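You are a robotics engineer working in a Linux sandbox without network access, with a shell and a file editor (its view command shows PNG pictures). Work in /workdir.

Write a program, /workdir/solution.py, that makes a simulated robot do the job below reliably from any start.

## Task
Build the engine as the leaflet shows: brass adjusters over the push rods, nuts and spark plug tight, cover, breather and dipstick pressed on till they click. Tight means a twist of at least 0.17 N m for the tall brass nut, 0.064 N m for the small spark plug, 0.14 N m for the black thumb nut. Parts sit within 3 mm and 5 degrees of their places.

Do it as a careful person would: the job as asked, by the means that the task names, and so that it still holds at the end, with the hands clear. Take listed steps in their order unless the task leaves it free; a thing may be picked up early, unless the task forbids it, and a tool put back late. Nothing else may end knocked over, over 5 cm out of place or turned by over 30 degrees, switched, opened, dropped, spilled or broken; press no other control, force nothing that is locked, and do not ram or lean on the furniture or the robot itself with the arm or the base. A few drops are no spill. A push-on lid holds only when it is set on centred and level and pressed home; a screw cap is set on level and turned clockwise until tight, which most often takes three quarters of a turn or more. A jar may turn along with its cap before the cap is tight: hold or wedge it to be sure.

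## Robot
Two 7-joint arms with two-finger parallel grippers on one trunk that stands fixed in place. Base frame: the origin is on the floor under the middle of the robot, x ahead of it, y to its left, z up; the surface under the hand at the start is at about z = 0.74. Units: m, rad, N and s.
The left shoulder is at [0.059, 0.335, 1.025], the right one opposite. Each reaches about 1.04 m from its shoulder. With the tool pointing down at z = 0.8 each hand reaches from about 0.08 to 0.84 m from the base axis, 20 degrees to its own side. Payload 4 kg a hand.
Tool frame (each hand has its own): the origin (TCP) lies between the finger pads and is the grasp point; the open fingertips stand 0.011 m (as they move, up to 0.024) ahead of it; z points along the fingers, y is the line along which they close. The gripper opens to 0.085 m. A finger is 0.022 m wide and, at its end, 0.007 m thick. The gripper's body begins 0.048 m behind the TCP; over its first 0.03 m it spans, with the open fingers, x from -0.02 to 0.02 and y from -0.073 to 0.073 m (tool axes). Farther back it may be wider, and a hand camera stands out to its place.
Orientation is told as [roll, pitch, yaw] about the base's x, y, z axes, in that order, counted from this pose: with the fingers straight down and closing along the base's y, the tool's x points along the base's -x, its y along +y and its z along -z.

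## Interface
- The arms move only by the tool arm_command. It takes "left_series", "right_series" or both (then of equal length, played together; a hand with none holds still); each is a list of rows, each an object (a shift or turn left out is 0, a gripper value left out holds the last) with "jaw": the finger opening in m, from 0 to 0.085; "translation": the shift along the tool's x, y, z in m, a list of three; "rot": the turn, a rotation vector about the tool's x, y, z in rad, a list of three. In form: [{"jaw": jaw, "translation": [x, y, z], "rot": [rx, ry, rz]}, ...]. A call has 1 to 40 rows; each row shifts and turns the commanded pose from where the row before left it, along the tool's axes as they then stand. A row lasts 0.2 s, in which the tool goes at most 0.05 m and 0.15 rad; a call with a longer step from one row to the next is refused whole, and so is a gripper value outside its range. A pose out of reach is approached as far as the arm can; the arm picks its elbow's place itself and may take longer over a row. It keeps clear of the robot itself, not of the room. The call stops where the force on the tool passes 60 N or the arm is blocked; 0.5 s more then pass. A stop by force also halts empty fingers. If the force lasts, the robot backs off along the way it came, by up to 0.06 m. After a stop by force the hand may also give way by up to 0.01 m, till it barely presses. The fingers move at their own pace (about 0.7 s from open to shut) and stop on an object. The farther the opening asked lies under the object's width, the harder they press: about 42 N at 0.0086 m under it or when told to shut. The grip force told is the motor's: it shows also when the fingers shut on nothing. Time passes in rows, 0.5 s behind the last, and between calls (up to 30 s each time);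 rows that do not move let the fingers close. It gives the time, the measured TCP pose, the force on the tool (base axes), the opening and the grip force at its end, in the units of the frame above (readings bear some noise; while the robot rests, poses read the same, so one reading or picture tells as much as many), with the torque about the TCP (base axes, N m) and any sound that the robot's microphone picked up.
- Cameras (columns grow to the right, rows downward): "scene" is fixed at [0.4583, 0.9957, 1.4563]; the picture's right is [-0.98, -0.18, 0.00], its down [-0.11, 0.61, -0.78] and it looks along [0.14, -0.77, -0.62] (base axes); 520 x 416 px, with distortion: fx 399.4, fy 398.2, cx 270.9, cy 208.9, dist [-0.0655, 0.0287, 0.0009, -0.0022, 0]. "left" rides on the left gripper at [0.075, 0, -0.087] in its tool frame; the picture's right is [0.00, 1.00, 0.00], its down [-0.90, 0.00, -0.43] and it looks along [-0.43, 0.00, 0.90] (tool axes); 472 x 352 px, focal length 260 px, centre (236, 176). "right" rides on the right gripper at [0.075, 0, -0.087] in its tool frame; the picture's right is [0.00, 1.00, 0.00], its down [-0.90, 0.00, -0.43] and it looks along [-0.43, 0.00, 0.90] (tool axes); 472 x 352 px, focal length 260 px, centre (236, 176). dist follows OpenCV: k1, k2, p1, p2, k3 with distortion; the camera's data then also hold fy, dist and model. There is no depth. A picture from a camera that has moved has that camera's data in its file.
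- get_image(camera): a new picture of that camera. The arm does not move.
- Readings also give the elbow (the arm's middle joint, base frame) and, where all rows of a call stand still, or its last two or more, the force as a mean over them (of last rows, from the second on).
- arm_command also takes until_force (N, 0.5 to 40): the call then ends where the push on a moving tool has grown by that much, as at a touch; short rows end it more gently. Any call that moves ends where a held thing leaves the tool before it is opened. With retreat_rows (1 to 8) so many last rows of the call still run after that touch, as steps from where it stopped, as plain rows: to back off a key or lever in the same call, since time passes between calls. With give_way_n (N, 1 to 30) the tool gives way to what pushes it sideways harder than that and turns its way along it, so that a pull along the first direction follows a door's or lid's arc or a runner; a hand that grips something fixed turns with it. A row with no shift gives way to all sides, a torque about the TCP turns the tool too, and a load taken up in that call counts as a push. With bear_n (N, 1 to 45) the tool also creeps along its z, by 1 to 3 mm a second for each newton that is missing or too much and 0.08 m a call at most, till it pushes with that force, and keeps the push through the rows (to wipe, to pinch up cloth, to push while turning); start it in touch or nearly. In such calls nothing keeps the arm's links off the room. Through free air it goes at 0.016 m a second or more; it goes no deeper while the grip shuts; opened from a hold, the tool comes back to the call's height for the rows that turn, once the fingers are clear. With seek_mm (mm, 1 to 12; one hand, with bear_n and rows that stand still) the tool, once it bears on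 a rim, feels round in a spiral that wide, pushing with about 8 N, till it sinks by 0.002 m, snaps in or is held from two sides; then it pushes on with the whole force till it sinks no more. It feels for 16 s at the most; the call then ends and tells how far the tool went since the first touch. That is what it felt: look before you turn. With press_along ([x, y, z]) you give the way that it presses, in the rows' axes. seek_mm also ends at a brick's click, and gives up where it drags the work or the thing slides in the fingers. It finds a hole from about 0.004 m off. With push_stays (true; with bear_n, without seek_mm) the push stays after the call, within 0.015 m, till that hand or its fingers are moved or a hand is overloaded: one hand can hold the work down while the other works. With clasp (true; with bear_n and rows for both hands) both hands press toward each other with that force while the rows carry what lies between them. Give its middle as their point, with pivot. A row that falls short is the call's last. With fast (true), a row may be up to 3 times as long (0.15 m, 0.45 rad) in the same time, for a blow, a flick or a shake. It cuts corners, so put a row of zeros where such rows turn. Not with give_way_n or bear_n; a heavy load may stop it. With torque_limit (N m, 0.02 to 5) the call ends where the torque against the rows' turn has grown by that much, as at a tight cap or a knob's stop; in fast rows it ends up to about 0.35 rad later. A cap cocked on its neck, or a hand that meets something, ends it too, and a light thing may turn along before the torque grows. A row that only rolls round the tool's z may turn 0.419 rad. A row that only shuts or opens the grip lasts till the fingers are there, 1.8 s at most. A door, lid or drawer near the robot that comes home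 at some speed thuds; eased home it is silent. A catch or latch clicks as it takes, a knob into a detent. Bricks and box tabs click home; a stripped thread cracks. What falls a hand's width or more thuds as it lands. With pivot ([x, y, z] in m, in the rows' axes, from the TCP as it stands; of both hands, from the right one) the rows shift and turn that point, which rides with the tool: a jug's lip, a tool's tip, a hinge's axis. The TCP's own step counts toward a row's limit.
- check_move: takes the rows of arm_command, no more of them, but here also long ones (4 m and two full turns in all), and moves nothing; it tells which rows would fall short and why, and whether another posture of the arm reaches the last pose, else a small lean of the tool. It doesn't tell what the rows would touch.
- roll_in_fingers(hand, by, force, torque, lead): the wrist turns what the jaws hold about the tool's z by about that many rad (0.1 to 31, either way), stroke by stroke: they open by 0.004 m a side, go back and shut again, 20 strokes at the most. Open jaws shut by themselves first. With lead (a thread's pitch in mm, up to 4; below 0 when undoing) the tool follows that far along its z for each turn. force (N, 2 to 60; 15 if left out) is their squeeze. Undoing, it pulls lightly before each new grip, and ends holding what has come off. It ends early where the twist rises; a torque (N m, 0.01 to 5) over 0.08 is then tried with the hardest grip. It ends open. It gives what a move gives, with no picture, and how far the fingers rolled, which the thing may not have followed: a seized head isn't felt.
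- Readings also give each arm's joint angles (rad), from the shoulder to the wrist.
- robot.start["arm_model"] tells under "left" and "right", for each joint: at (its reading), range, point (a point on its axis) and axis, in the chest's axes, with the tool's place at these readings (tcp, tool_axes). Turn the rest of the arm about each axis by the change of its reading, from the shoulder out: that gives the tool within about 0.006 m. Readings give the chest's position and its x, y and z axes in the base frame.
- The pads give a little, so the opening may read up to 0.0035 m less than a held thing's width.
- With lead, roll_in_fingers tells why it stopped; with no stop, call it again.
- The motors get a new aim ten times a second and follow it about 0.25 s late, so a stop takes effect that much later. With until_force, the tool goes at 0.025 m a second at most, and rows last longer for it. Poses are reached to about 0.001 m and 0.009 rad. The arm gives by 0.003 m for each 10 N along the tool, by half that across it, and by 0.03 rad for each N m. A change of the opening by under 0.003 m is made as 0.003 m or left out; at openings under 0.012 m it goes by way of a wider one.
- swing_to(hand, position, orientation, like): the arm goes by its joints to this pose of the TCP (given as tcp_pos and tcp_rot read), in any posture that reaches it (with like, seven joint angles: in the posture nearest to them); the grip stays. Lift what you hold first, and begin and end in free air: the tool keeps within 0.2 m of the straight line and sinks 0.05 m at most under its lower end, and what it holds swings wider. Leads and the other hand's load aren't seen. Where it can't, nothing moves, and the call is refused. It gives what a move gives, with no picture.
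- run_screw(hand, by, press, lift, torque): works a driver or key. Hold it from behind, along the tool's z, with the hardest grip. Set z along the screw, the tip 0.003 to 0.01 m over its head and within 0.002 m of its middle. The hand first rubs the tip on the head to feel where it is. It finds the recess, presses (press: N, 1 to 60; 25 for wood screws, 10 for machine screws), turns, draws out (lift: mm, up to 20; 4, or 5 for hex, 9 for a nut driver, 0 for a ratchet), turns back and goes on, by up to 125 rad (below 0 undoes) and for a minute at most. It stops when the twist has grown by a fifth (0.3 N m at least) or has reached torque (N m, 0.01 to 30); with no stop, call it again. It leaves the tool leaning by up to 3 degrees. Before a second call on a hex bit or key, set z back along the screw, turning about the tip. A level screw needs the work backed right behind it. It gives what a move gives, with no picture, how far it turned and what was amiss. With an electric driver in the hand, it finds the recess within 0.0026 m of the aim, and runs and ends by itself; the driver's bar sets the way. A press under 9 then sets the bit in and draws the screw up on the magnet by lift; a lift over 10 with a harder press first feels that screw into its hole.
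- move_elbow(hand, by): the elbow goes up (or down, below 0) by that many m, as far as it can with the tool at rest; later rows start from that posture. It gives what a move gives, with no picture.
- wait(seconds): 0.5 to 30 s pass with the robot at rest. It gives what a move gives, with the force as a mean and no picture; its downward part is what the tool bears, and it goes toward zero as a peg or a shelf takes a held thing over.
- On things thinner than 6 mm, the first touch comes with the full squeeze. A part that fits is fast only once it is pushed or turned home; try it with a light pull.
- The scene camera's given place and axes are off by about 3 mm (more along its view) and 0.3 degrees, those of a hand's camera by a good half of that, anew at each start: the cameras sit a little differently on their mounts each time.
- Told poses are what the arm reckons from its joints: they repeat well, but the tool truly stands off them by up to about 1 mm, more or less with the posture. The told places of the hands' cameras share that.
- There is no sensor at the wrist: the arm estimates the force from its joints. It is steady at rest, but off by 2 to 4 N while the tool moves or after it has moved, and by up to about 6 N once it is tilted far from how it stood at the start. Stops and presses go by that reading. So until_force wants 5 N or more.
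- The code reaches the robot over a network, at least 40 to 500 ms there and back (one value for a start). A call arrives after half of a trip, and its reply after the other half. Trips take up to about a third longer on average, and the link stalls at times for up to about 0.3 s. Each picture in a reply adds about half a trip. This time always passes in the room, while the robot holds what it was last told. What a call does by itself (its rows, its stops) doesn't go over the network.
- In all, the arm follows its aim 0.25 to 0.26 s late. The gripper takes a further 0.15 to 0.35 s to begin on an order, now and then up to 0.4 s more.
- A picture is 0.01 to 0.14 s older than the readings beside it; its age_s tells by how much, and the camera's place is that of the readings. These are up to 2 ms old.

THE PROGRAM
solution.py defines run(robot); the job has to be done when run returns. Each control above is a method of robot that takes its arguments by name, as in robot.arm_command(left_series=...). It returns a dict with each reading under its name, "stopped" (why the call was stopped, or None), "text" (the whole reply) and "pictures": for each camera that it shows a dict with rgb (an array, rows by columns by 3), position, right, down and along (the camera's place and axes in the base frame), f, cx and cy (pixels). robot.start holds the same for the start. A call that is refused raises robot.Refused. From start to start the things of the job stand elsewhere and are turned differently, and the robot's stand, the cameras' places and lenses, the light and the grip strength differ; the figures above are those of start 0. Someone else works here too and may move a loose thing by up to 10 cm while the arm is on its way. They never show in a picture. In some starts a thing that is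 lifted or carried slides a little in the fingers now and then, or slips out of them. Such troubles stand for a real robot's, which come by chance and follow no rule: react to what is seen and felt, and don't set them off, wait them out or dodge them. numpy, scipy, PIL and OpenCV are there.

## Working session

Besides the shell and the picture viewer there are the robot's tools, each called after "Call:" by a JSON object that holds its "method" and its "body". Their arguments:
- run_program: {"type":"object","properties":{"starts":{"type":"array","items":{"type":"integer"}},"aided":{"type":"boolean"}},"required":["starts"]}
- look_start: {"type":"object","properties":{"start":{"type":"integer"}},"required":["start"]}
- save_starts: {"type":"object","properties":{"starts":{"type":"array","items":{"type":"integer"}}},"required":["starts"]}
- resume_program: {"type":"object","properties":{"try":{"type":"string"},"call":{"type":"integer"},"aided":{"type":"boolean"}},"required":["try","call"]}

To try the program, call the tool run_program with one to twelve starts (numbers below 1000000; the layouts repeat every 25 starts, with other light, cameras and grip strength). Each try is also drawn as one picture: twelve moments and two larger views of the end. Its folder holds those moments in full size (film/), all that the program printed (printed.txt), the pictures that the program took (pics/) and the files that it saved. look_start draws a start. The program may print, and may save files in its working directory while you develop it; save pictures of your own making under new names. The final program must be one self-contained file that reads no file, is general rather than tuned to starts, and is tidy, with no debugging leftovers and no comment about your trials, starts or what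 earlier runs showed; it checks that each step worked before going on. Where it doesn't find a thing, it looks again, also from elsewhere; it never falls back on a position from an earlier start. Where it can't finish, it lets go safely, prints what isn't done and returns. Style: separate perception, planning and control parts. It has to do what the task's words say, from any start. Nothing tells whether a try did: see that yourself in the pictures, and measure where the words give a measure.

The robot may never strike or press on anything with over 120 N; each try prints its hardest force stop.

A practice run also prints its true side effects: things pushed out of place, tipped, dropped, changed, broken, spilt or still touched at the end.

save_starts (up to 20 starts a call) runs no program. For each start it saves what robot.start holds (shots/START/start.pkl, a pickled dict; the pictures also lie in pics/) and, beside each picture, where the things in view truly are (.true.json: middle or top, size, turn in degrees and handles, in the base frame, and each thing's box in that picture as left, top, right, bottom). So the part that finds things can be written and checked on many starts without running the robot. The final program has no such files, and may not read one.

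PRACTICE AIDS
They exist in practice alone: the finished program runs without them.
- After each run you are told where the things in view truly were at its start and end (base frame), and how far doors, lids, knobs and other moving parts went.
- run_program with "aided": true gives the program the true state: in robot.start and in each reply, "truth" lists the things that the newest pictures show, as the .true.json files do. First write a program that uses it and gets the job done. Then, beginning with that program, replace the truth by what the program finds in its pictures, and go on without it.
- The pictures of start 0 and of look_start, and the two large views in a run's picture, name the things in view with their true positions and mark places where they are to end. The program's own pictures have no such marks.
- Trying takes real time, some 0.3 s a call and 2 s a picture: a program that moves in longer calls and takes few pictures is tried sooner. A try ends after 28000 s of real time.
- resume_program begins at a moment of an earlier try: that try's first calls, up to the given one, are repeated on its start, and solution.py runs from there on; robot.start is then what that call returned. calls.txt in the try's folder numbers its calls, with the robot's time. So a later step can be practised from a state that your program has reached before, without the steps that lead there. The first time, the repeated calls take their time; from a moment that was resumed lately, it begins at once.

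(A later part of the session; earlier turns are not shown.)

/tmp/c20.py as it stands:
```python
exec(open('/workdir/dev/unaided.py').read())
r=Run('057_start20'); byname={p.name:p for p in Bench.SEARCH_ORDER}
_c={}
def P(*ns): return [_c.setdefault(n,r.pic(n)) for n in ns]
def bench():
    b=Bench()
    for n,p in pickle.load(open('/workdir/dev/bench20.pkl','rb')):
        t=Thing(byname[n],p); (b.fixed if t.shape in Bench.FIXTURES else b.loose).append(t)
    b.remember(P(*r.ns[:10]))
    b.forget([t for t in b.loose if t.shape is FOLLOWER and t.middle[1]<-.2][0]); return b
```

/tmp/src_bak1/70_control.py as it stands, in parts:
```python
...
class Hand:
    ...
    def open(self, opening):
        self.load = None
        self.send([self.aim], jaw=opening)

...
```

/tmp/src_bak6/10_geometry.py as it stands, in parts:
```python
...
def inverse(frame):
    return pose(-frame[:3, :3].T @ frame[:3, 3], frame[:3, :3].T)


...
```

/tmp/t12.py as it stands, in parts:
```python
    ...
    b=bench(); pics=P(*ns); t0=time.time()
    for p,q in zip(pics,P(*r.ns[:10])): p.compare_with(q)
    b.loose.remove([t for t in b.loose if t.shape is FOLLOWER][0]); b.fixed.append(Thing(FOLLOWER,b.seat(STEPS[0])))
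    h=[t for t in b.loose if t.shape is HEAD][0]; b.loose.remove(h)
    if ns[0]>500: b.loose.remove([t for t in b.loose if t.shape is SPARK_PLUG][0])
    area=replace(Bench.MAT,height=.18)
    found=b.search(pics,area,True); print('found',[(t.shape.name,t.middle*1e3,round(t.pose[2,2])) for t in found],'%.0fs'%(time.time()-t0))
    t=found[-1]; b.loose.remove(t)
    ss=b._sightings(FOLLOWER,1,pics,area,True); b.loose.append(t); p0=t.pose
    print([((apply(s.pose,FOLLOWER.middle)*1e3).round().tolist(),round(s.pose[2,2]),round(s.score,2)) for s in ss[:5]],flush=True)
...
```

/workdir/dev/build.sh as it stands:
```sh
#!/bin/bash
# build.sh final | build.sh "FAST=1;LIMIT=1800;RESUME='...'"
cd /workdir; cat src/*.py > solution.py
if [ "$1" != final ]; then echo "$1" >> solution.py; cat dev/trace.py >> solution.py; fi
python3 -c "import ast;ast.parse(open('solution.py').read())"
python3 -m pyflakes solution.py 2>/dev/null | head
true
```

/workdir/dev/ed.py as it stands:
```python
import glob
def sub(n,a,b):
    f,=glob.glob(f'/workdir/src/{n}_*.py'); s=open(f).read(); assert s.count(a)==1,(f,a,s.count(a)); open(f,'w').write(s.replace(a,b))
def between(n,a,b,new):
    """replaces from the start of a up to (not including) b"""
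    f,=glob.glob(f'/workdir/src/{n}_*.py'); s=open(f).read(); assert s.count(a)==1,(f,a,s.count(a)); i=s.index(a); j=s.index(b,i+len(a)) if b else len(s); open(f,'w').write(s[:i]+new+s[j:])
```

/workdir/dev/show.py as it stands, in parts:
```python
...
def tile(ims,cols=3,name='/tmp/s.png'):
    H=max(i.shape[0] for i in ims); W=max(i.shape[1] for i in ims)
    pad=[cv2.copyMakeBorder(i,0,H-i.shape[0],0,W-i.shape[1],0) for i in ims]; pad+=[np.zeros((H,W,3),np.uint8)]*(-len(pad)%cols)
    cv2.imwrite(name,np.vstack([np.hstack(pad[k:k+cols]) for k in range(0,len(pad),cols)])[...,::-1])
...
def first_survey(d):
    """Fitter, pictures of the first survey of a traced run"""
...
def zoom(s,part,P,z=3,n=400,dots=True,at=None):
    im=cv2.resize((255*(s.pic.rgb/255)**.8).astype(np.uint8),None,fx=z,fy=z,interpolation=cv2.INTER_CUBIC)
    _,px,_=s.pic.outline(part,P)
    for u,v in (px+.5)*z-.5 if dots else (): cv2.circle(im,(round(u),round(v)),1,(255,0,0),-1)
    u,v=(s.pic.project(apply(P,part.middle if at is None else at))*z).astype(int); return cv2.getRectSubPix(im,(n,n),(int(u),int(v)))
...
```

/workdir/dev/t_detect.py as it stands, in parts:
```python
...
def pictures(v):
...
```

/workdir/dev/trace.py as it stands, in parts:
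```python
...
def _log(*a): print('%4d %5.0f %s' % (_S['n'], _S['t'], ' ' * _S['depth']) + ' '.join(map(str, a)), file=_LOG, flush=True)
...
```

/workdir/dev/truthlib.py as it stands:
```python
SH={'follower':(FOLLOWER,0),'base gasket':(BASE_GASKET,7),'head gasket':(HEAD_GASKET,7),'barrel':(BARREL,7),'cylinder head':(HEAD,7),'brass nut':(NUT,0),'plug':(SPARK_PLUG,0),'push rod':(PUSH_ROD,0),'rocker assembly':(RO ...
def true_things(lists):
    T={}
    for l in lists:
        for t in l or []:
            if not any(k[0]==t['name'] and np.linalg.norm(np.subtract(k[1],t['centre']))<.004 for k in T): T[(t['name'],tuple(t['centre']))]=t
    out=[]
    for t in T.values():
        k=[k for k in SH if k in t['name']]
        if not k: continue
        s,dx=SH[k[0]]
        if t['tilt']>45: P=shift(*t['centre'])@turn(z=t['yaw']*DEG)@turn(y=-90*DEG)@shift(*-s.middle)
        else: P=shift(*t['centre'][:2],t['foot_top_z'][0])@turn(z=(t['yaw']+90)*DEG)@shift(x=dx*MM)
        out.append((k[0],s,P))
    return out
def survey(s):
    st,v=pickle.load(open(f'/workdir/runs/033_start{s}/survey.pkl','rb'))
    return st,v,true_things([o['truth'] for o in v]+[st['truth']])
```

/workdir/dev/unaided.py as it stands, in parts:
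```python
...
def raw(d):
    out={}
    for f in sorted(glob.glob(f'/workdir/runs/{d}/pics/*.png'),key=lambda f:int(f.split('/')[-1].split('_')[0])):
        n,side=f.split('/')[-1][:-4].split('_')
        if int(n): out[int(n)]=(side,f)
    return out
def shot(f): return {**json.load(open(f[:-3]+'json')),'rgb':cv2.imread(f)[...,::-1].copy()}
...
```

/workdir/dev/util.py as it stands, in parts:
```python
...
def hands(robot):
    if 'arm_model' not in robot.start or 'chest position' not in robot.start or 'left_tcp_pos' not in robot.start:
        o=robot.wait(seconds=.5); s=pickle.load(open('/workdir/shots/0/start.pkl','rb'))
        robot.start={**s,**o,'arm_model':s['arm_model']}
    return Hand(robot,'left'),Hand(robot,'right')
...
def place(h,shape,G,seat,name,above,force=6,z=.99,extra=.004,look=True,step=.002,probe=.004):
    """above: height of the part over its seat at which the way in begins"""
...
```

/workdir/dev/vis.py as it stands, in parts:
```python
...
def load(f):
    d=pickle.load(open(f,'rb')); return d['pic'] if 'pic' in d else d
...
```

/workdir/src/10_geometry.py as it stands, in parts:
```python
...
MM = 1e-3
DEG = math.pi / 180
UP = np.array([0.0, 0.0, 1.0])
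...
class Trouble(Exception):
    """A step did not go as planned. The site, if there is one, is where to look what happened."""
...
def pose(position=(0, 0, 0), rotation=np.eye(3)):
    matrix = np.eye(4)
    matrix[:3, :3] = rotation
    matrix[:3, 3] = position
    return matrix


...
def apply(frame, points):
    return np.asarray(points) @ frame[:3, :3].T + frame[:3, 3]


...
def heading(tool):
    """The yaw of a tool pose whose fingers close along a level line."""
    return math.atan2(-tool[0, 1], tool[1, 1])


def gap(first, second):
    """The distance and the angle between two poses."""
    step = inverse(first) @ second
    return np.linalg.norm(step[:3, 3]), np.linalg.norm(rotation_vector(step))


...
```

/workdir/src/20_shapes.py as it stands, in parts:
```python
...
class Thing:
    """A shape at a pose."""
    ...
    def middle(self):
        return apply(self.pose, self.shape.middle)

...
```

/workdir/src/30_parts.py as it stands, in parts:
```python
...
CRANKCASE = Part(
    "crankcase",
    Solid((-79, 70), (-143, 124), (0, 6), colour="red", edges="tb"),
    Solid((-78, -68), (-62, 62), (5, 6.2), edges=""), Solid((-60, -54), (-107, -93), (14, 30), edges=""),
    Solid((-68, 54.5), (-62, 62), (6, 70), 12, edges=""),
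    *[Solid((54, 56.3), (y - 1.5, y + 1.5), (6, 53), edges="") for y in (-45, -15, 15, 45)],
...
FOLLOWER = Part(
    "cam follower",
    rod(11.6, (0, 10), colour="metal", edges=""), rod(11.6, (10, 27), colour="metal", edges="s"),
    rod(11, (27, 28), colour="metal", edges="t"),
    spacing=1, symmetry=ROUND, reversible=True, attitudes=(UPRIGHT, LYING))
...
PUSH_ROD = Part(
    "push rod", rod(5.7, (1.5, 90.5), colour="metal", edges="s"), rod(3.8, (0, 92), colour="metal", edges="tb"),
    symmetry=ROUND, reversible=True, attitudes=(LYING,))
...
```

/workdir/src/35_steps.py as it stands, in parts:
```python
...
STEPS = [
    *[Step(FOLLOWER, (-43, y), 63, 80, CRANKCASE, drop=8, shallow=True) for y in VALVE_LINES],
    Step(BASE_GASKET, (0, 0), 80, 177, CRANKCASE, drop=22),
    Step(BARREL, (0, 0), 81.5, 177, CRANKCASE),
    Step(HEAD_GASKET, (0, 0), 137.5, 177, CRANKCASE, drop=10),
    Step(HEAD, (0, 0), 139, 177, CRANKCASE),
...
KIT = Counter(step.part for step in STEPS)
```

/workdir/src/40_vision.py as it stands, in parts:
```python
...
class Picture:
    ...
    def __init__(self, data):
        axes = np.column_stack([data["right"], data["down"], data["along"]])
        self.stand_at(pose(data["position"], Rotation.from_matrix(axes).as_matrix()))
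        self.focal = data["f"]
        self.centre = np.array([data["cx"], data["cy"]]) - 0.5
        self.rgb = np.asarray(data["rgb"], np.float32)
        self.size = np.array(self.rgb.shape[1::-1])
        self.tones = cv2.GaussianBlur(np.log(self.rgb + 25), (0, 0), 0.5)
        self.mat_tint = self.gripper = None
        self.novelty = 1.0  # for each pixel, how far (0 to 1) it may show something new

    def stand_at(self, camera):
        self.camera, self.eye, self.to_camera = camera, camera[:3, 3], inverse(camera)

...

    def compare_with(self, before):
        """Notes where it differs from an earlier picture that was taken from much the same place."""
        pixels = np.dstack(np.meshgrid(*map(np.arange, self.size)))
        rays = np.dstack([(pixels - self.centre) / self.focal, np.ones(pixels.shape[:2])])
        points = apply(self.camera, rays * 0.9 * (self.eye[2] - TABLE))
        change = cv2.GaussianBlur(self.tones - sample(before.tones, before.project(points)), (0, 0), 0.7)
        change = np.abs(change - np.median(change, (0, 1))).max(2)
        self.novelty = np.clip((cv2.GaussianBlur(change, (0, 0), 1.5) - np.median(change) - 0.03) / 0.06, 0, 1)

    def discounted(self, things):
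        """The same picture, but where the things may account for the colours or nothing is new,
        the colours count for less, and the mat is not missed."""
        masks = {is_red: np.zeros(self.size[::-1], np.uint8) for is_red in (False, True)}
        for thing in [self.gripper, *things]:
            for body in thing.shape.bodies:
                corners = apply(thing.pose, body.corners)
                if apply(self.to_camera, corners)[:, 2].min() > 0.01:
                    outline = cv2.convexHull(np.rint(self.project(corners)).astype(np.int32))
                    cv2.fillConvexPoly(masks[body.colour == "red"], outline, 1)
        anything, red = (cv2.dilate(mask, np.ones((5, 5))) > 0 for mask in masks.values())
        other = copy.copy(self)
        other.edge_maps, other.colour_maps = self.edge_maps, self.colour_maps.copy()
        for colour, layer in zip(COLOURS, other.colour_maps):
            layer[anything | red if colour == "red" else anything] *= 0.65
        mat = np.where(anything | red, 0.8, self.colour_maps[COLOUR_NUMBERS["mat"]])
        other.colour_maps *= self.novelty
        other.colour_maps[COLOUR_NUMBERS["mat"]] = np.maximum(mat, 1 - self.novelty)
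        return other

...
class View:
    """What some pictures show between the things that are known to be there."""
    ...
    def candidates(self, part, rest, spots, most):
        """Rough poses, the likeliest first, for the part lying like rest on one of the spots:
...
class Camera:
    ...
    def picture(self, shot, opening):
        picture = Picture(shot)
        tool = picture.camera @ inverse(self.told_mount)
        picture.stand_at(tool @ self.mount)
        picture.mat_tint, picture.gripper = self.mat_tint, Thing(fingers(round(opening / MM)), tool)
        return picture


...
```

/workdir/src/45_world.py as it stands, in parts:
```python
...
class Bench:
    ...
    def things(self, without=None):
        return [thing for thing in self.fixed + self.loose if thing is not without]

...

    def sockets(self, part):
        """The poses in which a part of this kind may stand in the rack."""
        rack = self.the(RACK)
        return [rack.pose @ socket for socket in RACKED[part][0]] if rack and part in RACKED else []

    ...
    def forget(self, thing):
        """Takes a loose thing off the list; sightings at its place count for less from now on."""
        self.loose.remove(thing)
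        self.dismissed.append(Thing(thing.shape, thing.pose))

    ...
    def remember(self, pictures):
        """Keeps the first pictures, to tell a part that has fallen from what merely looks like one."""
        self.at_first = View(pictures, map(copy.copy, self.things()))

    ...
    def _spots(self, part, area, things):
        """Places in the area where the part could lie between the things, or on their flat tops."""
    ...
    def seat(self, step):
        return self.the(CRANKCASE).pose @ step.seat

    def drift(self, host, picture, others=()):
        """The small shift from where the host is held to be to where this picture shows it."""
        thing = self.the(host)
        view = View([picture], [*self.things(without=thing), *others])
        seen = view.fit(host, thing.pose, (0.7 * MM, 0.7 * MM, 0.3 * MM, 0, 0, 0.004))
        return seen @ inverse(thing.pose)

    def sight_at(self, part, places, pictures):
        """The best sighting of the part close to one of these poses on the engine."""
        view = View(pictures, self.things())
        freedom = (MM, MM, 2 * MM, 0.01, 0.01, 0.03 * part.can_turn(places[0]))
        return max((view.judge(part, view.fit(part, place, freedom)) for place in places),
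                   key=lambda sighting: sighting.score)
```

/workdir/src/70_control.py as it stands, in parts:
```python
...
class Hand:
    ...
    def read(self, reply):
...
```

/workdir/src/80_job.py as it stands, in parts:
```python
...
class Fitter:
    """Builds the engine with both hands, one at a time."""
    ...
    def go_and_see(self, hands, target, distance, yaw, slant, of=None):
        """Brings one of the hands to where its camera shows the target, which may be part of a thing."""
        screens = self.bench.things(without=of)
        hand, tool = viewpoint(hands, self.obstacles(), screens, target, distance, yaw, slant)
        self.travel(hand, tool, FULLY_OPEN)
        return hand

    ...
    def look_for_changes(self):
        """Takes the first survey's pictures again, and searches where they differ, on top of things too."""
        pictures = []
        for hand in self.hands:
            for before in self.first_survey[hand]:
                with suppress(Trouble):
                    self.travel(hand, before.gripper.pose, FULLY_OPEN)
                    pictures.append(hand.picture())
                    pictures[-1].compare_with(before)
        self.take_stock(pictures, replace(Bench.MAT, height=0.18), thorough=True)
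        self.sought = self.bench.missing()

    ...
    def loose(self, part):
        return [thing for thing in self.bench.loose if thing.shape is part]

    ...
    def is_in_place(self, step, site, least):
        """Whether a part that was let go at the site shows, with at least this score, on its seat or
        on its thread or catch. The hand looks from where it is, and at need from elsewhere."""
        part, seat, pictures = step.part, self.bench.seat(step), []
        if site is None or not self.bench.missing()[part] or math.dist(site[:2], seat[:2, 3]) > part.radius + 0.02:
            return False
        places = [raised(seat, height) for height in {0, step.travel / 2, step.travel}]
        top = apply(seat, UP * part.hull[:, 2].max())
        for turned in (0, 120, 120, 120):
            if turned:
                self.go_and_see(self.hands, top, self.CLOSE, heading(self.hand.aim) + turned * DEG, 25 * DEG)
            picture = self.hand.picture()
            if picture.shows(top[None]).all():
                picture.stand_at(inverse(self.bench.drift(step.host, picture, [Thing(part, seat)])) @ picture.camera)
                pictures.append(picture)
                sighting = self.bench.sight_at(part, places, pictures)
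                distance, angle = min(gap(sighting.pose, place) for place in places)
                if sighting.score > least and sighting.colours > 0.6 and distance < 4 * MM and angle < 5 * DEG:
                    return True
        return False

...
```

```bash
cd /workdir; export OMP_NUM_THREADS=1; python3 - <<'EOF'
exec(open('/workdir/dev/ed.py').read())
sub(40,'''        self.novelty = 1.0  # for each pixel, how far (0 to 1) it may show something new
''','''        self.novelty, self.unmoved = 1.0, ()
''')
sub(40,'''    def compare_with(self, before):
        """Notes where it differs from an earlier picture that was taken from much the same place."""
''','''    def compare_with(self, before, unmoved):
        """Notes how new (0 to 1) each pixel is against an earlier picture from much the same place.
        The things that have not moved since then cannot account for what is new."""
''')
sub(40,''' - 0.03) / 0.06, 0, 1)
''',''' - 0.04) / 0.06, 0, 1)
        self.unmoved = unmoved
''')
sub(40,'''        for thing in [self.gripper, *things]:
            for body in thing.shape.bodies:
''','''        for thing in [self.gripper, *things]:
            for body in thing.shape.bodies if thing not in self.unmoved else ():
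''')
sub(45,'''    def sockets(self, part):
''','''    def unmoved(self):
        """The things that are where they were at first."""
        return [thing for thing in self.things() if any(
            first.shape is thing.shape and gap(first.pose, thing.pose)[0] < 5 * MM for first in self.at_first.things)]

    def sockets(self, part):
''')
sub(80,'compare_with(before)','compare_with(before, self.bench.unmoved())')
s=open('/tmp/t12.py').read()
s=s.replace("    for p,q in zip(pics,P(*r.ns[:10])): p.compare_with(q)\n","")
s=s.replace("    area=replace","    for p,q in zip(pics,P(*r.ns[:10])): p.compare_with(q,b.unmoved())\n    area=replace")
s=s.replace("    ss=b._sight","""    th=b.things(); v=View([p.discounted(th) for p in pics],th); sp=b._spots(FOLLOWER,area,th)
    for rest in FOLLOWER.rests: print('  ranks',[k for k,c in enumerate(v.candidates(FOLLOWER,rest,sp,200)) if np.linalg.norm(apply(c,FOLLOWER.middle)[:2]-[.543,-.042])<.01])
    ss=b._sight""")
open('/tmp/t12.py','w').write(s)
EOF
python3 /tmp/t12.py
```

```text
found [('cylinder head', array([400.9,  81.2, 774.5]), 1), ('cam follower', array([542.8, -40.5, 791.8]), 0)] 22s
  ranks [90, 102, 150]
  ranks [0, 34]
[([543.0, -41.0, 792.0], 0, 0.51), ([417.0, 126.0, 780.0], 1, 0.34), ([419.0, 22.0, 780.0], 1, 0.33), ([419.0, 22.0, 780.0], 1, 0.33), ([436.0, 95.0, 780.0], 1, 0.32)]
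(85, 104, 175) True [543.9 -41.8 794.2] [-8.7  4.7 -1.3]
    cam follower left -116/0 False 3.1 0.03 0.034999999999999996 True
(104, 389, 399) True [543.4 -41.4 791.8] [ 8.3 -5.6  0. ]
    cam follower left -104/29 False 1.8 0.033 0.042 True
(172, 175, 164) True [552.7 -48.9 791.8] [-7.8  6.2  0. ]
    cam follower left -150/29 False 1.5 0.033 0.042 True
found [('cylinder head', array([399.5,  81.9, 774.5]), 1), ('spark plug', array([ 540. , -199.3,  773. ]), 1), ('cam follower', array([388.7,  53.7, 780. ]), 1)] 32s
  ranks [82, 95, 112]
  ranks [77]
[([389.0, 54.0, 780.0], 1, 0.37), ([543.0, -40.0, 792.0], 0, 0.52), ([398.0, 46.0, 780.0], 1, 0.34), ([413.0, 81.0, 795.0], 1, 0.34), ([422.0, 28.0, 780.0], 1, 0.34)]
(85, 104, 175) False [388.7  53.7 780. ] [ 0.  0. 10.]
(104, 389, 399) False [388.7  53.7 780. ] [ 0.  0. 10.]
(172, 175, 164) False [388.7  53.7 780. ] [ 0.  0. 10.]
```

Call:
{"method": "save_starts", "body": {"starts": [20]}}

```text
shots/20: start.pkl, pics/000_scene.true.json, pics/000_right.true.json, pics/000_left.true.json
```

```bash
cd /workdir; export OMP_NUM_THREADS=1; python3 - <<'EOF'
exec(open('/workdir/dev/ed.py').read())
sub(40,'''            layer[anything | red if colour == "red" else anything] *= 0.65
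''','''            layer[anything | red if colour == "red" else anything] *= 0.45 if self.unmoved else 0.65
''')
EOF
python3 /tmp/t12.py &
cat > dev/x20.py <<'EOF'
import json as _js, glob as _gl
def _shot(n):
    f,=_gl.glob('/workdir/runs/057_start20/pics/%03d_*.png'%n); return f.split('_')[-1][:-4],{**_js.load(open(f[:-3]+'json')),'rgb':cv2.imread(f)[...,::-1].copy()}
_fitx,_carryx=Fitter.fit,Fitter.carry
def _fit3(f,step):
    if not f.first_survey:
        for h in f.hands: f.first_survey[h]=[h.camera.picture(s,.085) for side,s in map(_shot,(7,11,16,19,27,31,34,38,41,45)) if side==h.side]
        f.bench.remember(sum(f.first_survey.values(),[])); next(f.outlooks)
    _fitx(f,step)
def _carry3(f,step):
    if not _S.get('slipped'):
        _S['slipped']=1; f.bench.forget(min(f.loose(FOLLOWER),key=lambda t:t.middle[1])); raise Trouble('slipped',f.hands[0].pose[:3,3])
    return _carryx(f,step)
Fitter.fit,Fitter.carry=_fit3,_carry3
EOF
cat > /tmp/mk.py <<'EOF'
exec(open('/tmp/c20.py').read())
ts=pickle.load(open('/workdir/dev/bench20.pkl','rb')); st=pickle.load(open('/workdir/shots/20/start.pkl','rb'))
pickle.dump(dict(n=63,fixed=ts[:4],loose=ts[4:],left=len(STEPS),start={k:v for k,v in st.items() if k!='pictures'},cams=[r.cams[s].__dict__ for s in ('right','left')]),open('/workdir/dev/state20.pkl','wb'))
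EOF
sleep 20; ls shots/20; python3 /tmp/mk.py; wait; dev/build.sh "FAST=1;STOP=2;LIMIT=1200;X='x20';RESUME='/workdir/dev/state20.pkl'"
```

```text
pics
start.pkl
found [('cylinder head', array([400.9,  81.2, 774.5]), 1), ('cam follower', array([543.1, -40.2, 791.8]), 0)] 21s
  ranks [0, 2, 120]
  ranks [0, 4]
[([543.0, -40.0, 792.0], 0, 0.58), ([545.0, -32.0, 800.0], 1, 0.43), ([543.0, -40.0, 792.0], 0, 0.58), ([543.0, -41.0, 792.0], 0, 0.51), ([543.0, -41.0, 792.0], 0, 0.51)]
(85, 104, 175) True [543.1 -40.2 791.8] [-9.   4.3  0. ]
    cam follower left 60/0 False 2.9 0.03 0.034999999999999996 True
(104, 389, 399) True [543.1 -40.2 791.8] [-9.   4.3  0. ]
    cam follower left 60/0 False 2.9 0.03 0.034999999999999996 True
(172, 175, 164) True [543.1 -40.2 791.8] [-9.   4.3  0. ]
    cam follower left 60/0 False 2.9 0.03 0.034999999999999996 True
found [('cylinder head', array([399.5,  81.9, 774.5]), 1), ('spark plug', array([ 540. , -199.3,  773. ]), 1), ('cam follower', array([545.8, -42.4, 800. ]), 1)] 29s
  ranks [0, 4, 33]
  ranks [5]
[([546.0, -42.0, 800.0], 1, 0.48), ([546.0, -43.0, 800.0], 1, 0.47), ([543.0, -40.0, 792.0], 0, 0.6), ([543.0, -40.0, 792.0], 0, 0.59), ([704.0, -243.0, 771.0], 1, 0.41)]
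(85, 104, 175) True [543.  -41.3 791.8] [ 8.2 -5.8  0. ]
    cam follower left 75/-14 False 1.4 0.033 0.042 True
(104, 389, 399) True [543.4 -41.4 791.8] [ 8.3 -5.6  0. ]
    cam follower left -105/29 False 1.8 0.033 0.042 True
(172, 175, 164) True [542.9 -42.  791.8] [ 8.3 -5.6  0. ]
    cam follower left 75/-14 False 1.4 0.033 0.042 True
```

Call:
{"method": "resume_program", "body": {"try": "057_start20", "call": 63, "aided": true}}

```text
start 20: the program ran to its end; ended at 492 s after 145 calls; force stops 0; side effects: none; picture: runs/059_start20/film.png
truly, at the start (base frame, m): cam follower middle [0.647, -0.257, 0.754], turned 159.0 degrees; push rod middle [0.7, -0.291, 0.791], turned -90.0 degrees; cam follower middle [0.662, 0.003, 0.754], turned -65.0 degrees; push rod middle [0.7, -0.333, 0.791], turned -90.0 degrees; yellow base gasket middle [0.7, 0.282, 0.753], turned -88.0 degrees; cylinder barrel middle [0.475, 0.249, 0.768], turned 101.0 degrees; copper head gasket middle [0.7, 0.418, 0.753], turned -93.0 degrees; finned cylinder head middle [0.435, 0.471, 0.774], turned 24.0 degrees; rocker assembly middle [0.615, -0.493, 0.756], turned -106.0 degrees; tall brass nut middle [0.798, -0.346, 0.751], turned 54.0 degrees; tall brass nut middle [0.702, 0.035, 0.751], turned 88.0 degrees; tall brass nut middle [0.435, -0.291, 0.751], turned 135.0 degrees; tall brass nut middle [0.387, -0.024, 0.751], turned -179.0 degrees; small spark plug middle [0.7, -0.249, 0.78], turned -90.0 degrees; black thumb nut middle [0.434, -0.185, 0.747], turned -73.0 degrees; red rocker cover middle [0.57, -0.396, 0.762], turned -21.0 degrees
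truly, at the end (base frame, m): cam follower middle [0.543, -0.042, 0.793], turned 57.0 degrees; cam follower middle [0.527, 0.04, 0.817], turned 88.0 degrees; yellow base gasket middle [0.7, 0.282, 0.753], turned -88.0 degrees; cylinder barrel middle [0.475, 0.249, 0.768], turned 101.0 degrees; copper head gasket middle [0.7, 0.418, 0.753], turned -93.0 degrees; finned cylinder head middle [0.435, 0.471, 0.774], turned 24.0 degrees; tall brass nut middle [0.702, 0.035, 0.751], turned 88.0 degrees; tall brass nut middle [0.435, -0.291, 0.751], turned 135.0 degrees; tall brass nut middle [0.387, -0.024, 0.751], turned -179.0 degrees; black thumb nut middle [0.434, -0.185, 0.747], turned -73.0 degrees; red rocker cover middle [0.57, -0.396, 0.762], turned -21.0 degrees; blue breather middle [0.623, -0.131, 0.754], turned -155.0 degrees; yellow dipstick middle [0.601, -0.306, 0.749], turned -22.0 degrees
cam follower: slipped
Stopped: practice stop. Not done: base gasket.
```

```bash
cd /workdir; cut -c1-200 runs/059_start20/log.txt
```

```text
  64     0 fit ===== 0 cam follower
  67   166   take_stock [528.   36.2 740. ] h0 ['cam follower']
  67   166    review -> cam follower lead 1.00 moved [ 0.  -0.7  0. ] 0deg score 0.61 T[0.3 0.6 0. ] tilt 0/0
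  67   166    search -> cam follower [680.1 -20.1 740.0] tilt 0 T[ 18.1 -23.1   0. ] tilt 0/0
  80   200    reconsider -> False cam follower [680.1 -20.1 740.0] moved [0. 0. 0.] score 0.00 T[ 18.1 -23.1   0. ] tilt 0/0
  80   200    search -> cam follower [660.2 -11.5 740.0] tilt 0 T[ -1.8 -14.5   0. ] tilt 0/0
  89   216    reconsider -> False cam follower [660.2 -11.5 740.0] moved [0. 0. 0.] score 0.00 T[ -1.8 -14.5   0. ] tilt 0/0
  89   216    search -> cam follower [672.6 143.9 745.8] tilt 90 T[ 22.1 148.9  -8.2] tilt 0/90
 100   241    reconsider -> False cam follower [672.6 143.9 745.8] moved [0. 0. 0.] score 0.00 T[ 22.1 148.9  -8.2] tilt 0/90
 105   254   take_stock [528.   36.2 740. ] h0 ['cam follower']
 105   254    review -> cam follower lead 1.00 moved [ 0.3 -0.2  0. ] 0deg score 0.56 T[0.6 0.4 0. ] tilt 0/0
 105   254    review -> barrel lead 1.00 moved [ 1.9 -1.1  0. ] 0deg score 0.83 T[1.4 0.7 0. ] tilt 0/0
 105   254    search -> cam follower [432.8 179.3 740.0] tilt 0 T[-110.2  221.3  -39. ] tilt 90/0
 118   288    reconsider -> False cam follower [432.8 179.3 740.0] moved [0. 0. 0.] score 0.00 T[-110.2  221.3  -39. ] tilt 90/0
 121   296   take_stock [528.   36.2 740. ] h0 ['cam follower']
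 121   296    review -> cam follower lead 1.00 moved [-0.1  0.1  0. ] 0deg score 0.53 T[0.5 0.5 0. ] tilt 0/0
 121   296    review -> dipstick lead 1.00 moved [-2.1  0.8  0. ] 4deg score 0.64 
 121   296    review -> thumb nut None moved [0. 0. 0.] 0deg score 0.30 T[1.3 0.7 0. ] tilt 0/0
 121   296   survey 
 153   352   take_stock [610.  50.] h0 ['cam follower', 'thumb nut']
 153   352     refine -> spark plug by [ 0.3 -0.8  0. ] T[ 1.2 -0.8  0. ] tilt 0/0
 153   352    review -> dipstick lead 1.00 moved [ 1.8 -0.7  0. ] 3deg score 0.72 
 153   352    review -> cam follower lead 1.00 moved [-0.1 -0.6  0. ] 0deg score 0.62 T[ 0.4 -0.1  0. ] tilt 0/0
 153   352     refine -> push rod by [ 0.1 -0.1  0. ] T[ 1.2 -0.9  0. ] tilt 0/0
 153   352     refine -> push rod by [-0.1  0.1  0. ] T[ 1.2 -0.8  0. ] tilt 0/0
 153   352    search -> thumb nut [435.3 -184.8 740.0] tilt 0 T[1.3 0.2 0. ] tilt 0/0; cam follower [999.9 169.0 745.8] tilt 90 T[331.5 153.6  -8.2] tilt 0/90
 164   391    reconsider -> True thumb nut [434.6 -184.7 740.0] moved [-0.7  0.1  0. ] score 0.77 T[0.6 0.3 0. ] tilt 0/0
 164   391    reconsider -> False cam follower [999.9 169.0 745.8] moved [0. 0. 0.] score 0.00 T[331.5 153.6  -8.2] tilt 0/90
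 164   391    search -> cam follower [425.4 536.8 745.8] tilt 90 T[-222.9  536.4   -8.2] tilt 0/90
 175   418    reconsider -> False cam follower [425.4 536.8 745.8] moved [0. 0. 0.] score 0.00 T[-222.9  536.4   -8.2] tilt 0/90
 175   418    search -> cam follower [1007.7 186.7 745.8] tilt 90 T[339.5 171.2  -8.2] tilt 0/90
 175   418    reconsider -> False cam follower [1007.7 186.7 745.8] moved [0. 0. 0.] score 0.00 T[339.5 171.2  -8.2] tilt 0/90
 179   433   drift -> crankcase [-1.5 -0.6 -0. ] -0.11deg
 179   433   sight_at -> cam follower 0.87 (0.83/0.91) off [-1.1 -1.3 -2.4](0.1 -0.1 0.0) T[-16.4 101.7  21.6] tilt 90/0
 179   433  is_in_place -> True
 179   433 fit ===== 1 cam follower
 179   433   choose -> cam follower right [666.7 -1.3 784.5]135/0 > [526.2 45.8 855.5]-75/0 final c4.7 w12 p14,5
 184   447   review -> cam follower lead 1.00 moved [0.6 0.1 0. ] 0deg score 0.82 T[1. 0. 0.] tilt 0/0
 184   447   pick_up cam follower right [667.3 -1.2 784.5]135/0 > [526.2 45.8 855.5]-75/0 final c4.7 w12 p14,5
 187   451    review -> cam follower lead 1.00 moved [-0.3  0.4  0. ] 0deg score 0.79 T[0.7 0.4 0. ] tilt 0/0
 187   451    refine -> cam follower by [ 0.4 -0.5  0. ] T[ 1.2 -0.   0. ] tilt 0/0
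 192   462    grasp -> w 12.0 off [0.1 0.4 -70.1](-0.2 -0.3 -0.1)
 192   462   insert 
 195   467    sight_load -> 0.57/0.98 mid [-0.4 -0.  -0.2] turn [ 0.  0. -0.] T[ 0.2 -0.   0.6] tilt 1/0
 195   467    drift -> crankcase [-0.3 -0.7  0.3] -0.20deg
 200   476    gauge -> rim off -0.1
 200   476    ease_in mouth [525.8 45.8 864.6]-75/0 depth 9.0
 203   481    ease_in -> True at [ 0. -0.] rel bottom -0.2
 206   485   drift -> crankcase [-0.3 -0.6  0.5] -0.14deg
 206   485   sight_at -> cam follower 0.71 (0.51/1.00) off [0.1 -0.1 0.3](0.0 -0.0 -0.0) T[ 0.8 -0.1  0.3] tilt 1/0
 206   485  is_in_place -> True
 208   492 END real 225 cpu 56
```

```bash
cd /workdir; export OMP_NUM_THREADS=1; cat dev/data.py; cat > /tmp/t14.py <<'EOF'
exec(open('/tmp/c20.py').read())
R2=raw('059_start20'); ns=list(R2); print(ns[-10:])
b=bench(); seat=b.seat(STEPS[0]); ims=[]
def get(n): side,f=R2[n]; return r.cams[side].picture(shot(f),.085)
for p in [get(ns[-5])]+P(131,134,143,164):
    p.stand_at(inverse(b.drift(CRANKCASE,p,[Thing(FOLLOWER,seat)]))@p.camera)
    s=b.sight_at(FOLLOWER,[seat],[p]); print(p.eye*1e3,'%.2f %.2f/%.2f'%(s.score,s.edges,s.colours),(s.pose-seat)[:3,3]*1e3)
    class S: pic=p
    ims.append(zoom(S,FOLLOWER,s.pose,z=4,n=360))
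tile(ims,5)
EOF
python3 /tmp/t14.py
```

```text
"""dataset of the pictures in traced runs, rebuilt with the current src"""
exec(open('/workdir/dev/replay.py').read()); loadsrc(globals()); exec(open('/workdir/dev/truthlib.py').read())
np.set_printoptions(suppress=True,precision=1,linewidth=200)
PARTS={p.name:p for p in Bench.SEARCH_ORDER}
class Shot:
    def __init__(s,d,x,o):
        s.d=d; s.__dict__.update(x); s.o=o; s.truth=o.get('truth') or []
        T=lambda l:[Thing(PARTS[n],P) for n,P in l or []]
        s.fixed,s.loose=T(s.fixed),T(s.loose); s.load=s.load and (Load(PARTS[s.load[0]],*s.load[1:]) if len(s.load)>2 else T([s.load])[0]); s.part=STEPS[s.step].part if s.step is not None else None
    @cached_property
    def pic(s):
        c=Camera(); c.__dict__.update(s.cam); return c.picture(dec(s.o)['pictures'][s.side],s.opening)
    def bench(s):
        b=Bench(); b.fixed,b.loose=list(s.fixed),list(s.loose); return b
    def true(s,part,near):
        tr=[t for t in s.truth if any(k in t['name'] and v[0] is part for k,v in SH.items())]
        return min(tr,key=lambda t:np.linalg.norm(near-t['centre']),default=None)
def shots(d):
    st,c=calls(d); f=open(f'/workdir/runs/{d}/ctx.pkl','rb'); out={}
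    while True:
        try: x=pickle.load(f)
        except EOFError: return out
        off=x['n']-1 if not out and c[x['n']-1:x['n']] and c[x['n']-1][0]=='get_image' else None
        out[x['n']]=Shot(d,x,c[x['n']-1-BASE.get(d,0)][2])
BASE={}
[198, 203, 207, 210, 211, 214, 220, 223, 232, 243]
[ 492.2   27.1 1014.5] 0.87 0.83/0.91 [-1.1 -1.3 -2.4]
[635.9  47.2 942.5] 0.00 0.00/0.00 [0. 0. 0.]
[658.4  15.7 958.1] 0.00 0.00/0.00 [-0.   0.   0.2]
[539.9  66.4 979.1] 0.72 0.52/1.00 [-0.4  0.8 -0.1]
[ 539.    64.4 1027.3] 0.60 0.36/1.00 [-0.2 -0.   0.6]
```

View /tmp/s.png

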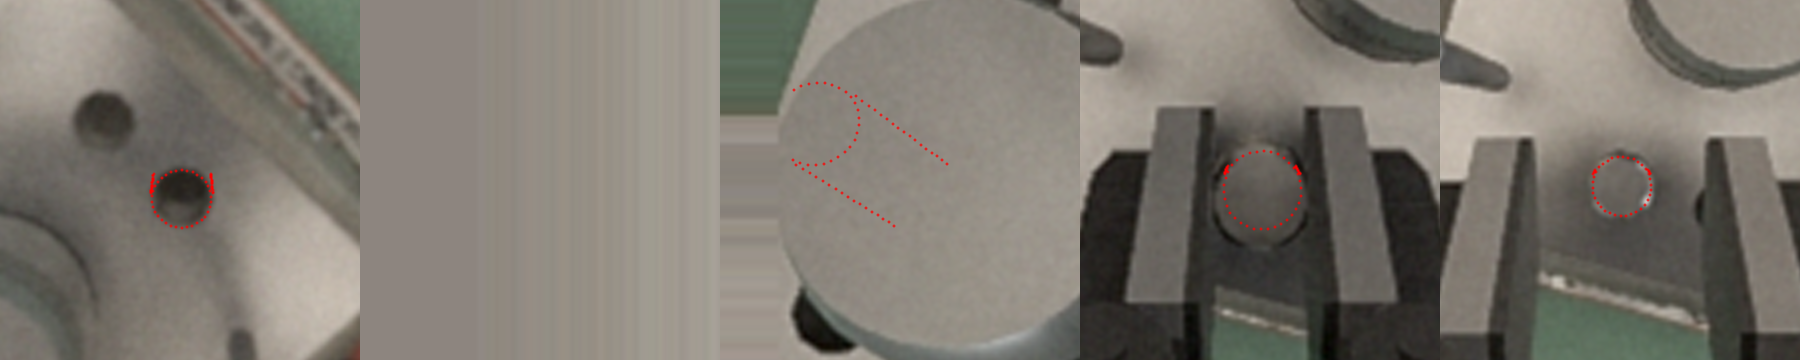

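```bash
cd /workdir; export OMP_NUM_THREADS=1; python3 - <<'EOF'
exec(open('/workdir/dev/ed.py').read())
sub(80,'''        on its thread or catch. The hand looks from where it is, and at need from elsewhere."""
''','''        on its thread or catch. If it was felt into place, a look from where the hand is may do.
        Otherwise it takes three from aside, since from above an empty hole resembles a part in it."""
''')
sub(80,'''        top = apply(seat, UP * part.hull[:, 2].max())
        for turned in (0, 120, 120, 120):
            if turned:
                self.go_and_see(self.hands, top, self.CLOSE, heading(self.hand.aim) + turned * DEG, 25 * DEG)
''','''        top = apply(seat, UP * part.hull[:, 2].max())
        turns, needed = ((0, 120, 120, 120), 1) if self.delivered is step else ((120, 120, 120), 3)
        for turned in turns:
            if turned:
                self.go_and_see(self.hands, top, self.CLOSE, heading(self.hand.aim) + turned * DEG, 30 * DEG)
''')
sub(80,'''                pictures.append(picture)
                sighting = self.bench.sight_at''','''                pictures.append(picture)
            if len(pictures) >= needed:
                sighting = self.bench.sight_at''')
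EOF
cat > dev/xseat.py <<'EOF'
_fity=Fitter.fit; _fasteny=Fitter.fasten
def _probe(f,step,tag):
    d,f.delivered=f.delivered,None; m=f.bench.missing; f.bench.missing=lambda:KIT; leg,f.leg=f.leg,(f.leg if tag=='FULL' else None); _log('SEAT',tag,step.part.name)
    try: f.is_in_place(step,f.bench.seat(step)[:3,3],step.shows-.07)
    except Trouble: pass
    f.delivered,f.leg=d,leg; del f.bench.missing
def _fit4(f,step):
    if step.part in PROBE: _probe(f,step,'EMPTY')
    _fity(f,step)
def _fasten4(f,step):
    if step.part in (FOLLOWER,PUSH_ROD): _probe(f,step,'FULL')
    _fasteny(f,step)
PROBE=set(KIT)
Fitter.fit,Fitter.fasten=_fit4,_fasten4
EOF
cat > dev/x20b.py <<'EOF'
exec(open('/workdir/dev/x20.py').read())
EOF
dev/build.sh "FAST=1;STOP=2;LIMIT=1200;X='x20';RESUME='/workdir/dev/state20.pkl'"
```

```text
(no output)
```

Call:
{"method": "resume_program", "body": {"try": "057_start20", "call": 63, "aided": true}}

```text
start 20: the program ran to its end; ended at 536 s after 175 calls; force stops 0; side effects: none; picture: runs/060_start20/film.png
truly, at the start (base frame, m): cam follower middle [0.647, -0.257, 0.754], turned 159.0 degrees; push rod middle [0.7, -0.291, 0.791], turned -90.0 degrees; cam follower middle [0.662, 0.003, 0.754], turned -65.0 degrees; push rod middle [0.7, -0.333, 0.791], turned -90.0 degrees; yellow base gasket middle [0.7, 0.282, 0.753], turned -88.0 degrees; cylinder barrel middle [0.475, 0.249, 0.768], turned 101.0 degrees; copper head gasket middle [0.7, 0.418, 0.753], turned -93.0 degrees; finned cylinder head middle [0.435, 0.471, 0.774], turned 24.0 degrees; rocker assembly middle [0.615, -0.493, 0.756], turned -106.0 degrees; tall brass nut middle [0.798, -0.346, 0.751], turned 54.0 degrees; tall brass nut middle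 [0.702, 0.035, 0.751], turned 88.0 degrees; tall brass nut middle [0.435, -0.291, 0.751], turned 135.0 degrees; tall brass nut middle [0.387, -0.024, 0.751], turned -179.0 degrees; small spark plug middle [0.7, -0.249, 0.78], turned -90.0 degrees; black thumb nut middle [0.434, -0.185, 0.747], turned -73.0 degrees; red rocker cover middle [0.57, -0.396, 0.762], turned -21.0 degrees
truly, at the end (base frame, m): cam follower middle [0.527, 0.04, 0.817], turned 55.0 degrees; cam follower middle [0.527, 0.06, 0.817], turned 174.0 degrees; yellow base gasket middle [0.7, 0.282, 0.753], turned -88.0 degrees; cylinder barrel middle [0.475, 0.249, 0.768], turned 101.0 degrees; copper head gasket middle [0.7, 0.418, 0.753], turned -93.0 degrees; finned cylinder head middle [0.435, 0.471, 0.774], turned 24.0 degrees; tall brass nut middle [0.702, 0.035, 0.751], turned 88.0 degrees; tall brass nut middle [0.435, -0.291, 0.751], turned 135.0 degrees; tall brass nut middle [0.387, -0.024, 0.751], turned -179.0 degrees; black thumb nut middle [0.434, -0.185, 0.747], turned -73.0 degrees; red rocker cover middle [0.57, -0.396, 0.762], turned -21.0 degrees; yellow dipstick middle [0.601, -0.306, 0.749], turned -22.0 degrees
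cam follower: slipped
cam follower: the cam follower slipped out
Stopped: practice stop. Not done: base gasket.
```

```bash
cd /workdir; grep -v "review\|refine" $(ls -d runs/06*_start20 | tail -1)/log.txt | cut -c1-180
```

```text
  64     0 fit ===== 0 cam follower
  67   170      ! arm_command ['heard: thud']
  68   170   take_stock [518.5  61.1 740. ] h0 ['cam follower']
  68   170    search -> thumb nut [563.9 162.8 750.8] tilt 90 T[128.  354.5   3.8] tilt 0/90; cam follower [420.2 66.7 740.0] tilt 0 T[10.2  1.7  8. ] tilt 90/0
  79   194    reconsider -> False thumb nut [563.9 162.8 750.8] moved [0. 0. 0.] score 0.05 T[128.  354.5   3.8] tilt 0/90
  90   219    reconsider -> True cam follower [424.4 67.3 745.8] moved [-9.6 -2.1 -8.2] score 0.66 T[ 0.6 -0.4 -0.2] tilt 90/90
  95   237   take_stock [518.5  61.1 740. ] h0 ['thumb nut']
 100   257   take_stock [518.5  61.1 740. ] h0 ['thumb nut']
 100   257   survey 
 132   313   take_stock [610.  50.] h0 ['thumb nut']
 132   313    search -> thumb nut [435.3 -184.7 740.0] tilt 0 T[1.3 0.3 0. ] tilt 0/0
 143   347    reconsider -> True thumb nut [434.4 -184.6 740.0] moved [-0.9  0.1  0. ] score 0.77 T[0.4 0.4 0. ] tilt 0/0
 143   347   choose -> cam follower right [667.6 -7.0 782.2]-60/15 > [516.3 61.0 853.2]-180/15 final c2.3 w12 p14,14
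 146   354   pick_up cam follower right [669.1 -7.5 782.2]-60/15 > [516.3 61.0 853.2]-180/15 final c2.4 w12 p14,14
 154   367    grasp -> w 12.0 off [18.0 0.0 -68.5](-0.2 0.0 -0.1)
 154   367   insert 
 157   372    sight_load -> 0.44/1.00 mid [-1.1  0.   0. ] turn [-0.  0. -0.] T[-0.2  0.1  0.3] tilt 0/0
 157   372    drift -> crankcase [-0.5 -0.4  0.9] -0.18deg
 162   381    gauge -> rim off -1.5
 162   381    ease_in mouth [516.6 60.8 863.1]180/15 depth 16.7
 165   388    ease_in -> True at [-0.2 -0.3] rel bottom 0.3
 168   391   drift -> crankcase [-0.4 -0.3  0.6] -0.20deg
 168   391   sight_at -> cam follower 0.61 (0.38/1.00) off [-0.3 -0.7 -0.1](0.1 -0.0 0.0) T[ 0.4  0.3 -0.1] tilt 1/0
 168   391  is_in_place -> True
 168   391 fit ===== 1 cam follower
 168   391   choose -> cam follower right [396.9 60.5 767.4]18/-30 > [360.9 -125.6 768.6]-15/60 aside c12.2 w12 p14,14
 172   401   pick_up cam follower right [396.9 60.9 767.4]17/-30 > [360.9 -125.6 768.6]-15/60 aside c11.9 w12 p14,14
 173   404       ! move_elbow ['by 0.03']
 181   418       ! arm_command ['stopped in row 7 (right hand): the held thing left the tool; the commanded pose is now the measured one']
 181   418     TROUBLE in grasp Trouble the cam follower slipped out
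 188   435   take_stock [409.6  65.6 740. ] h0 ['cam follower']
 188   435    search -> cam follower [381.4 58.7 740.0] tilt 0 T[-4.6  0.7  8. ] tilt 90/0
 197   458       ! move_elbow ['by 0.03']
 200   462    reconsider -> True cam follower [400.4 61.8 749.2] moved [ 5.6 -0.6 -6.6] score 0.68 T[1.  0.  1.4] tilt 90/97
 200   462   choose -> cam follower left [397.9 62.2 768.3]-165/-8 > [514.1 26.3 839.2]-135/75 final c7.0 w12 p14,9
 205   478   pick_up cam follower left [396.8 65.3 768.3]-161/-8 > [514.1 26.3 839.2]-135/75 final c6.9 w12 p14,9
 213   492    grasp -> w 12.0 off [-10.0 3.8 -69.4](0.2 0.1 0.1)
 213   492   insert 
 216   496    sight_load -> 0.63/0.91 mid [ 1.1 -0.   0.2] turn [-0. -0. -0.] T[-1.2 -1.2  3.3] tilt 4/0
 216   496    drift -> crankcase [-0.9 -0.2  0.3] 0.03deg
 220   502    gauge -> rim off 3.5
 220   502    ease_in mouth [512.9 25.7 850.5]-135/75 depth 9.0
 224   508     _feel_for_hole first [ 0.1 -0.  -0.5]
 226   512      _tap -> [ 2.3 -2.6] z-rim 0.2
 228   516      _tap -> [ 0.2 -0.4] z-rim -0.1
 230   519      _tap -> [-1.1 -0.2] z-rim -4.6
 231   521    ease_in -> True at [-1.2 -0.5] rel bottom -0.2
 234   524   drift -> crankcase [-0.7  0.1  0.2] -0.05deg
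 234   524   sight_at -> cam follower 0.69 (0.48/1.00) off [-0.4 0.2 -0.1](0.0 -0.0 0.0) T[ 0.4  0.2 -0.1] tilt 1/0
 234   524  is_in_place -> True
 236   529    ! move_elbow ['by 0.07']
 238   536 END real 273 cpu 47
```

```bash
cd /workdir; cat dev/build.sh; ls dev/versions; ls runs | tail -8; wc -l src/*; ps aux --sort=-%cpu | head -5
```

```text
#!/bin/bash
# build.sh final | build.sh "FAST=1;LIMIT=1800;RESUME='...'"
cd /workdir; cat src/*.py > solution.py
if [ "$1" != final ]; then echo "$1" >> solution.py; cat dev/trace.py >> solution.py; fi
python3 -c "import ast;ast.parse(open('solution.py').read())"
python3 -m pyflakes solution.py 2>/dev/null | head
true
final_v2.py
final_v3.py
src_v2
src_v3
056_start17
056_start42
057_start20
057_start21
057_start22
057_start23
059_start20
060_start20
   125 src/10_geometry.py
   244 src/20_shapes.py
    41 src/25_gripper.py
   174 src/30_parts.py
   119 src/35_steps.py
   382 src/40_vision.py
   255 src/45_world.py
    89 src/50_kinematics.py
   362 src/55_planning.py
   220 src/70_control.py
   409 src/80_job.py
  2420 total
USER       PID %CPU %MEM    VSZ   RSS TTY      STAT START   TIME COMMAND
root         1  0.2  0.3  65280 13268 ?        S<Ll 11:17   1:38 /process_api --firecracker-init --addr 0.0.0.0:2024 --max-ws-buffer-size 32768 --block-local-connections --log-vsock-port 5002 --control-vsock-port 5001 --listen-vsock-port 2024 --tcp-readiness-only --auth-required
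root      6590  0.1  0.0      0     0 ?        I    22:03   0:02 [kdamond.0]
```

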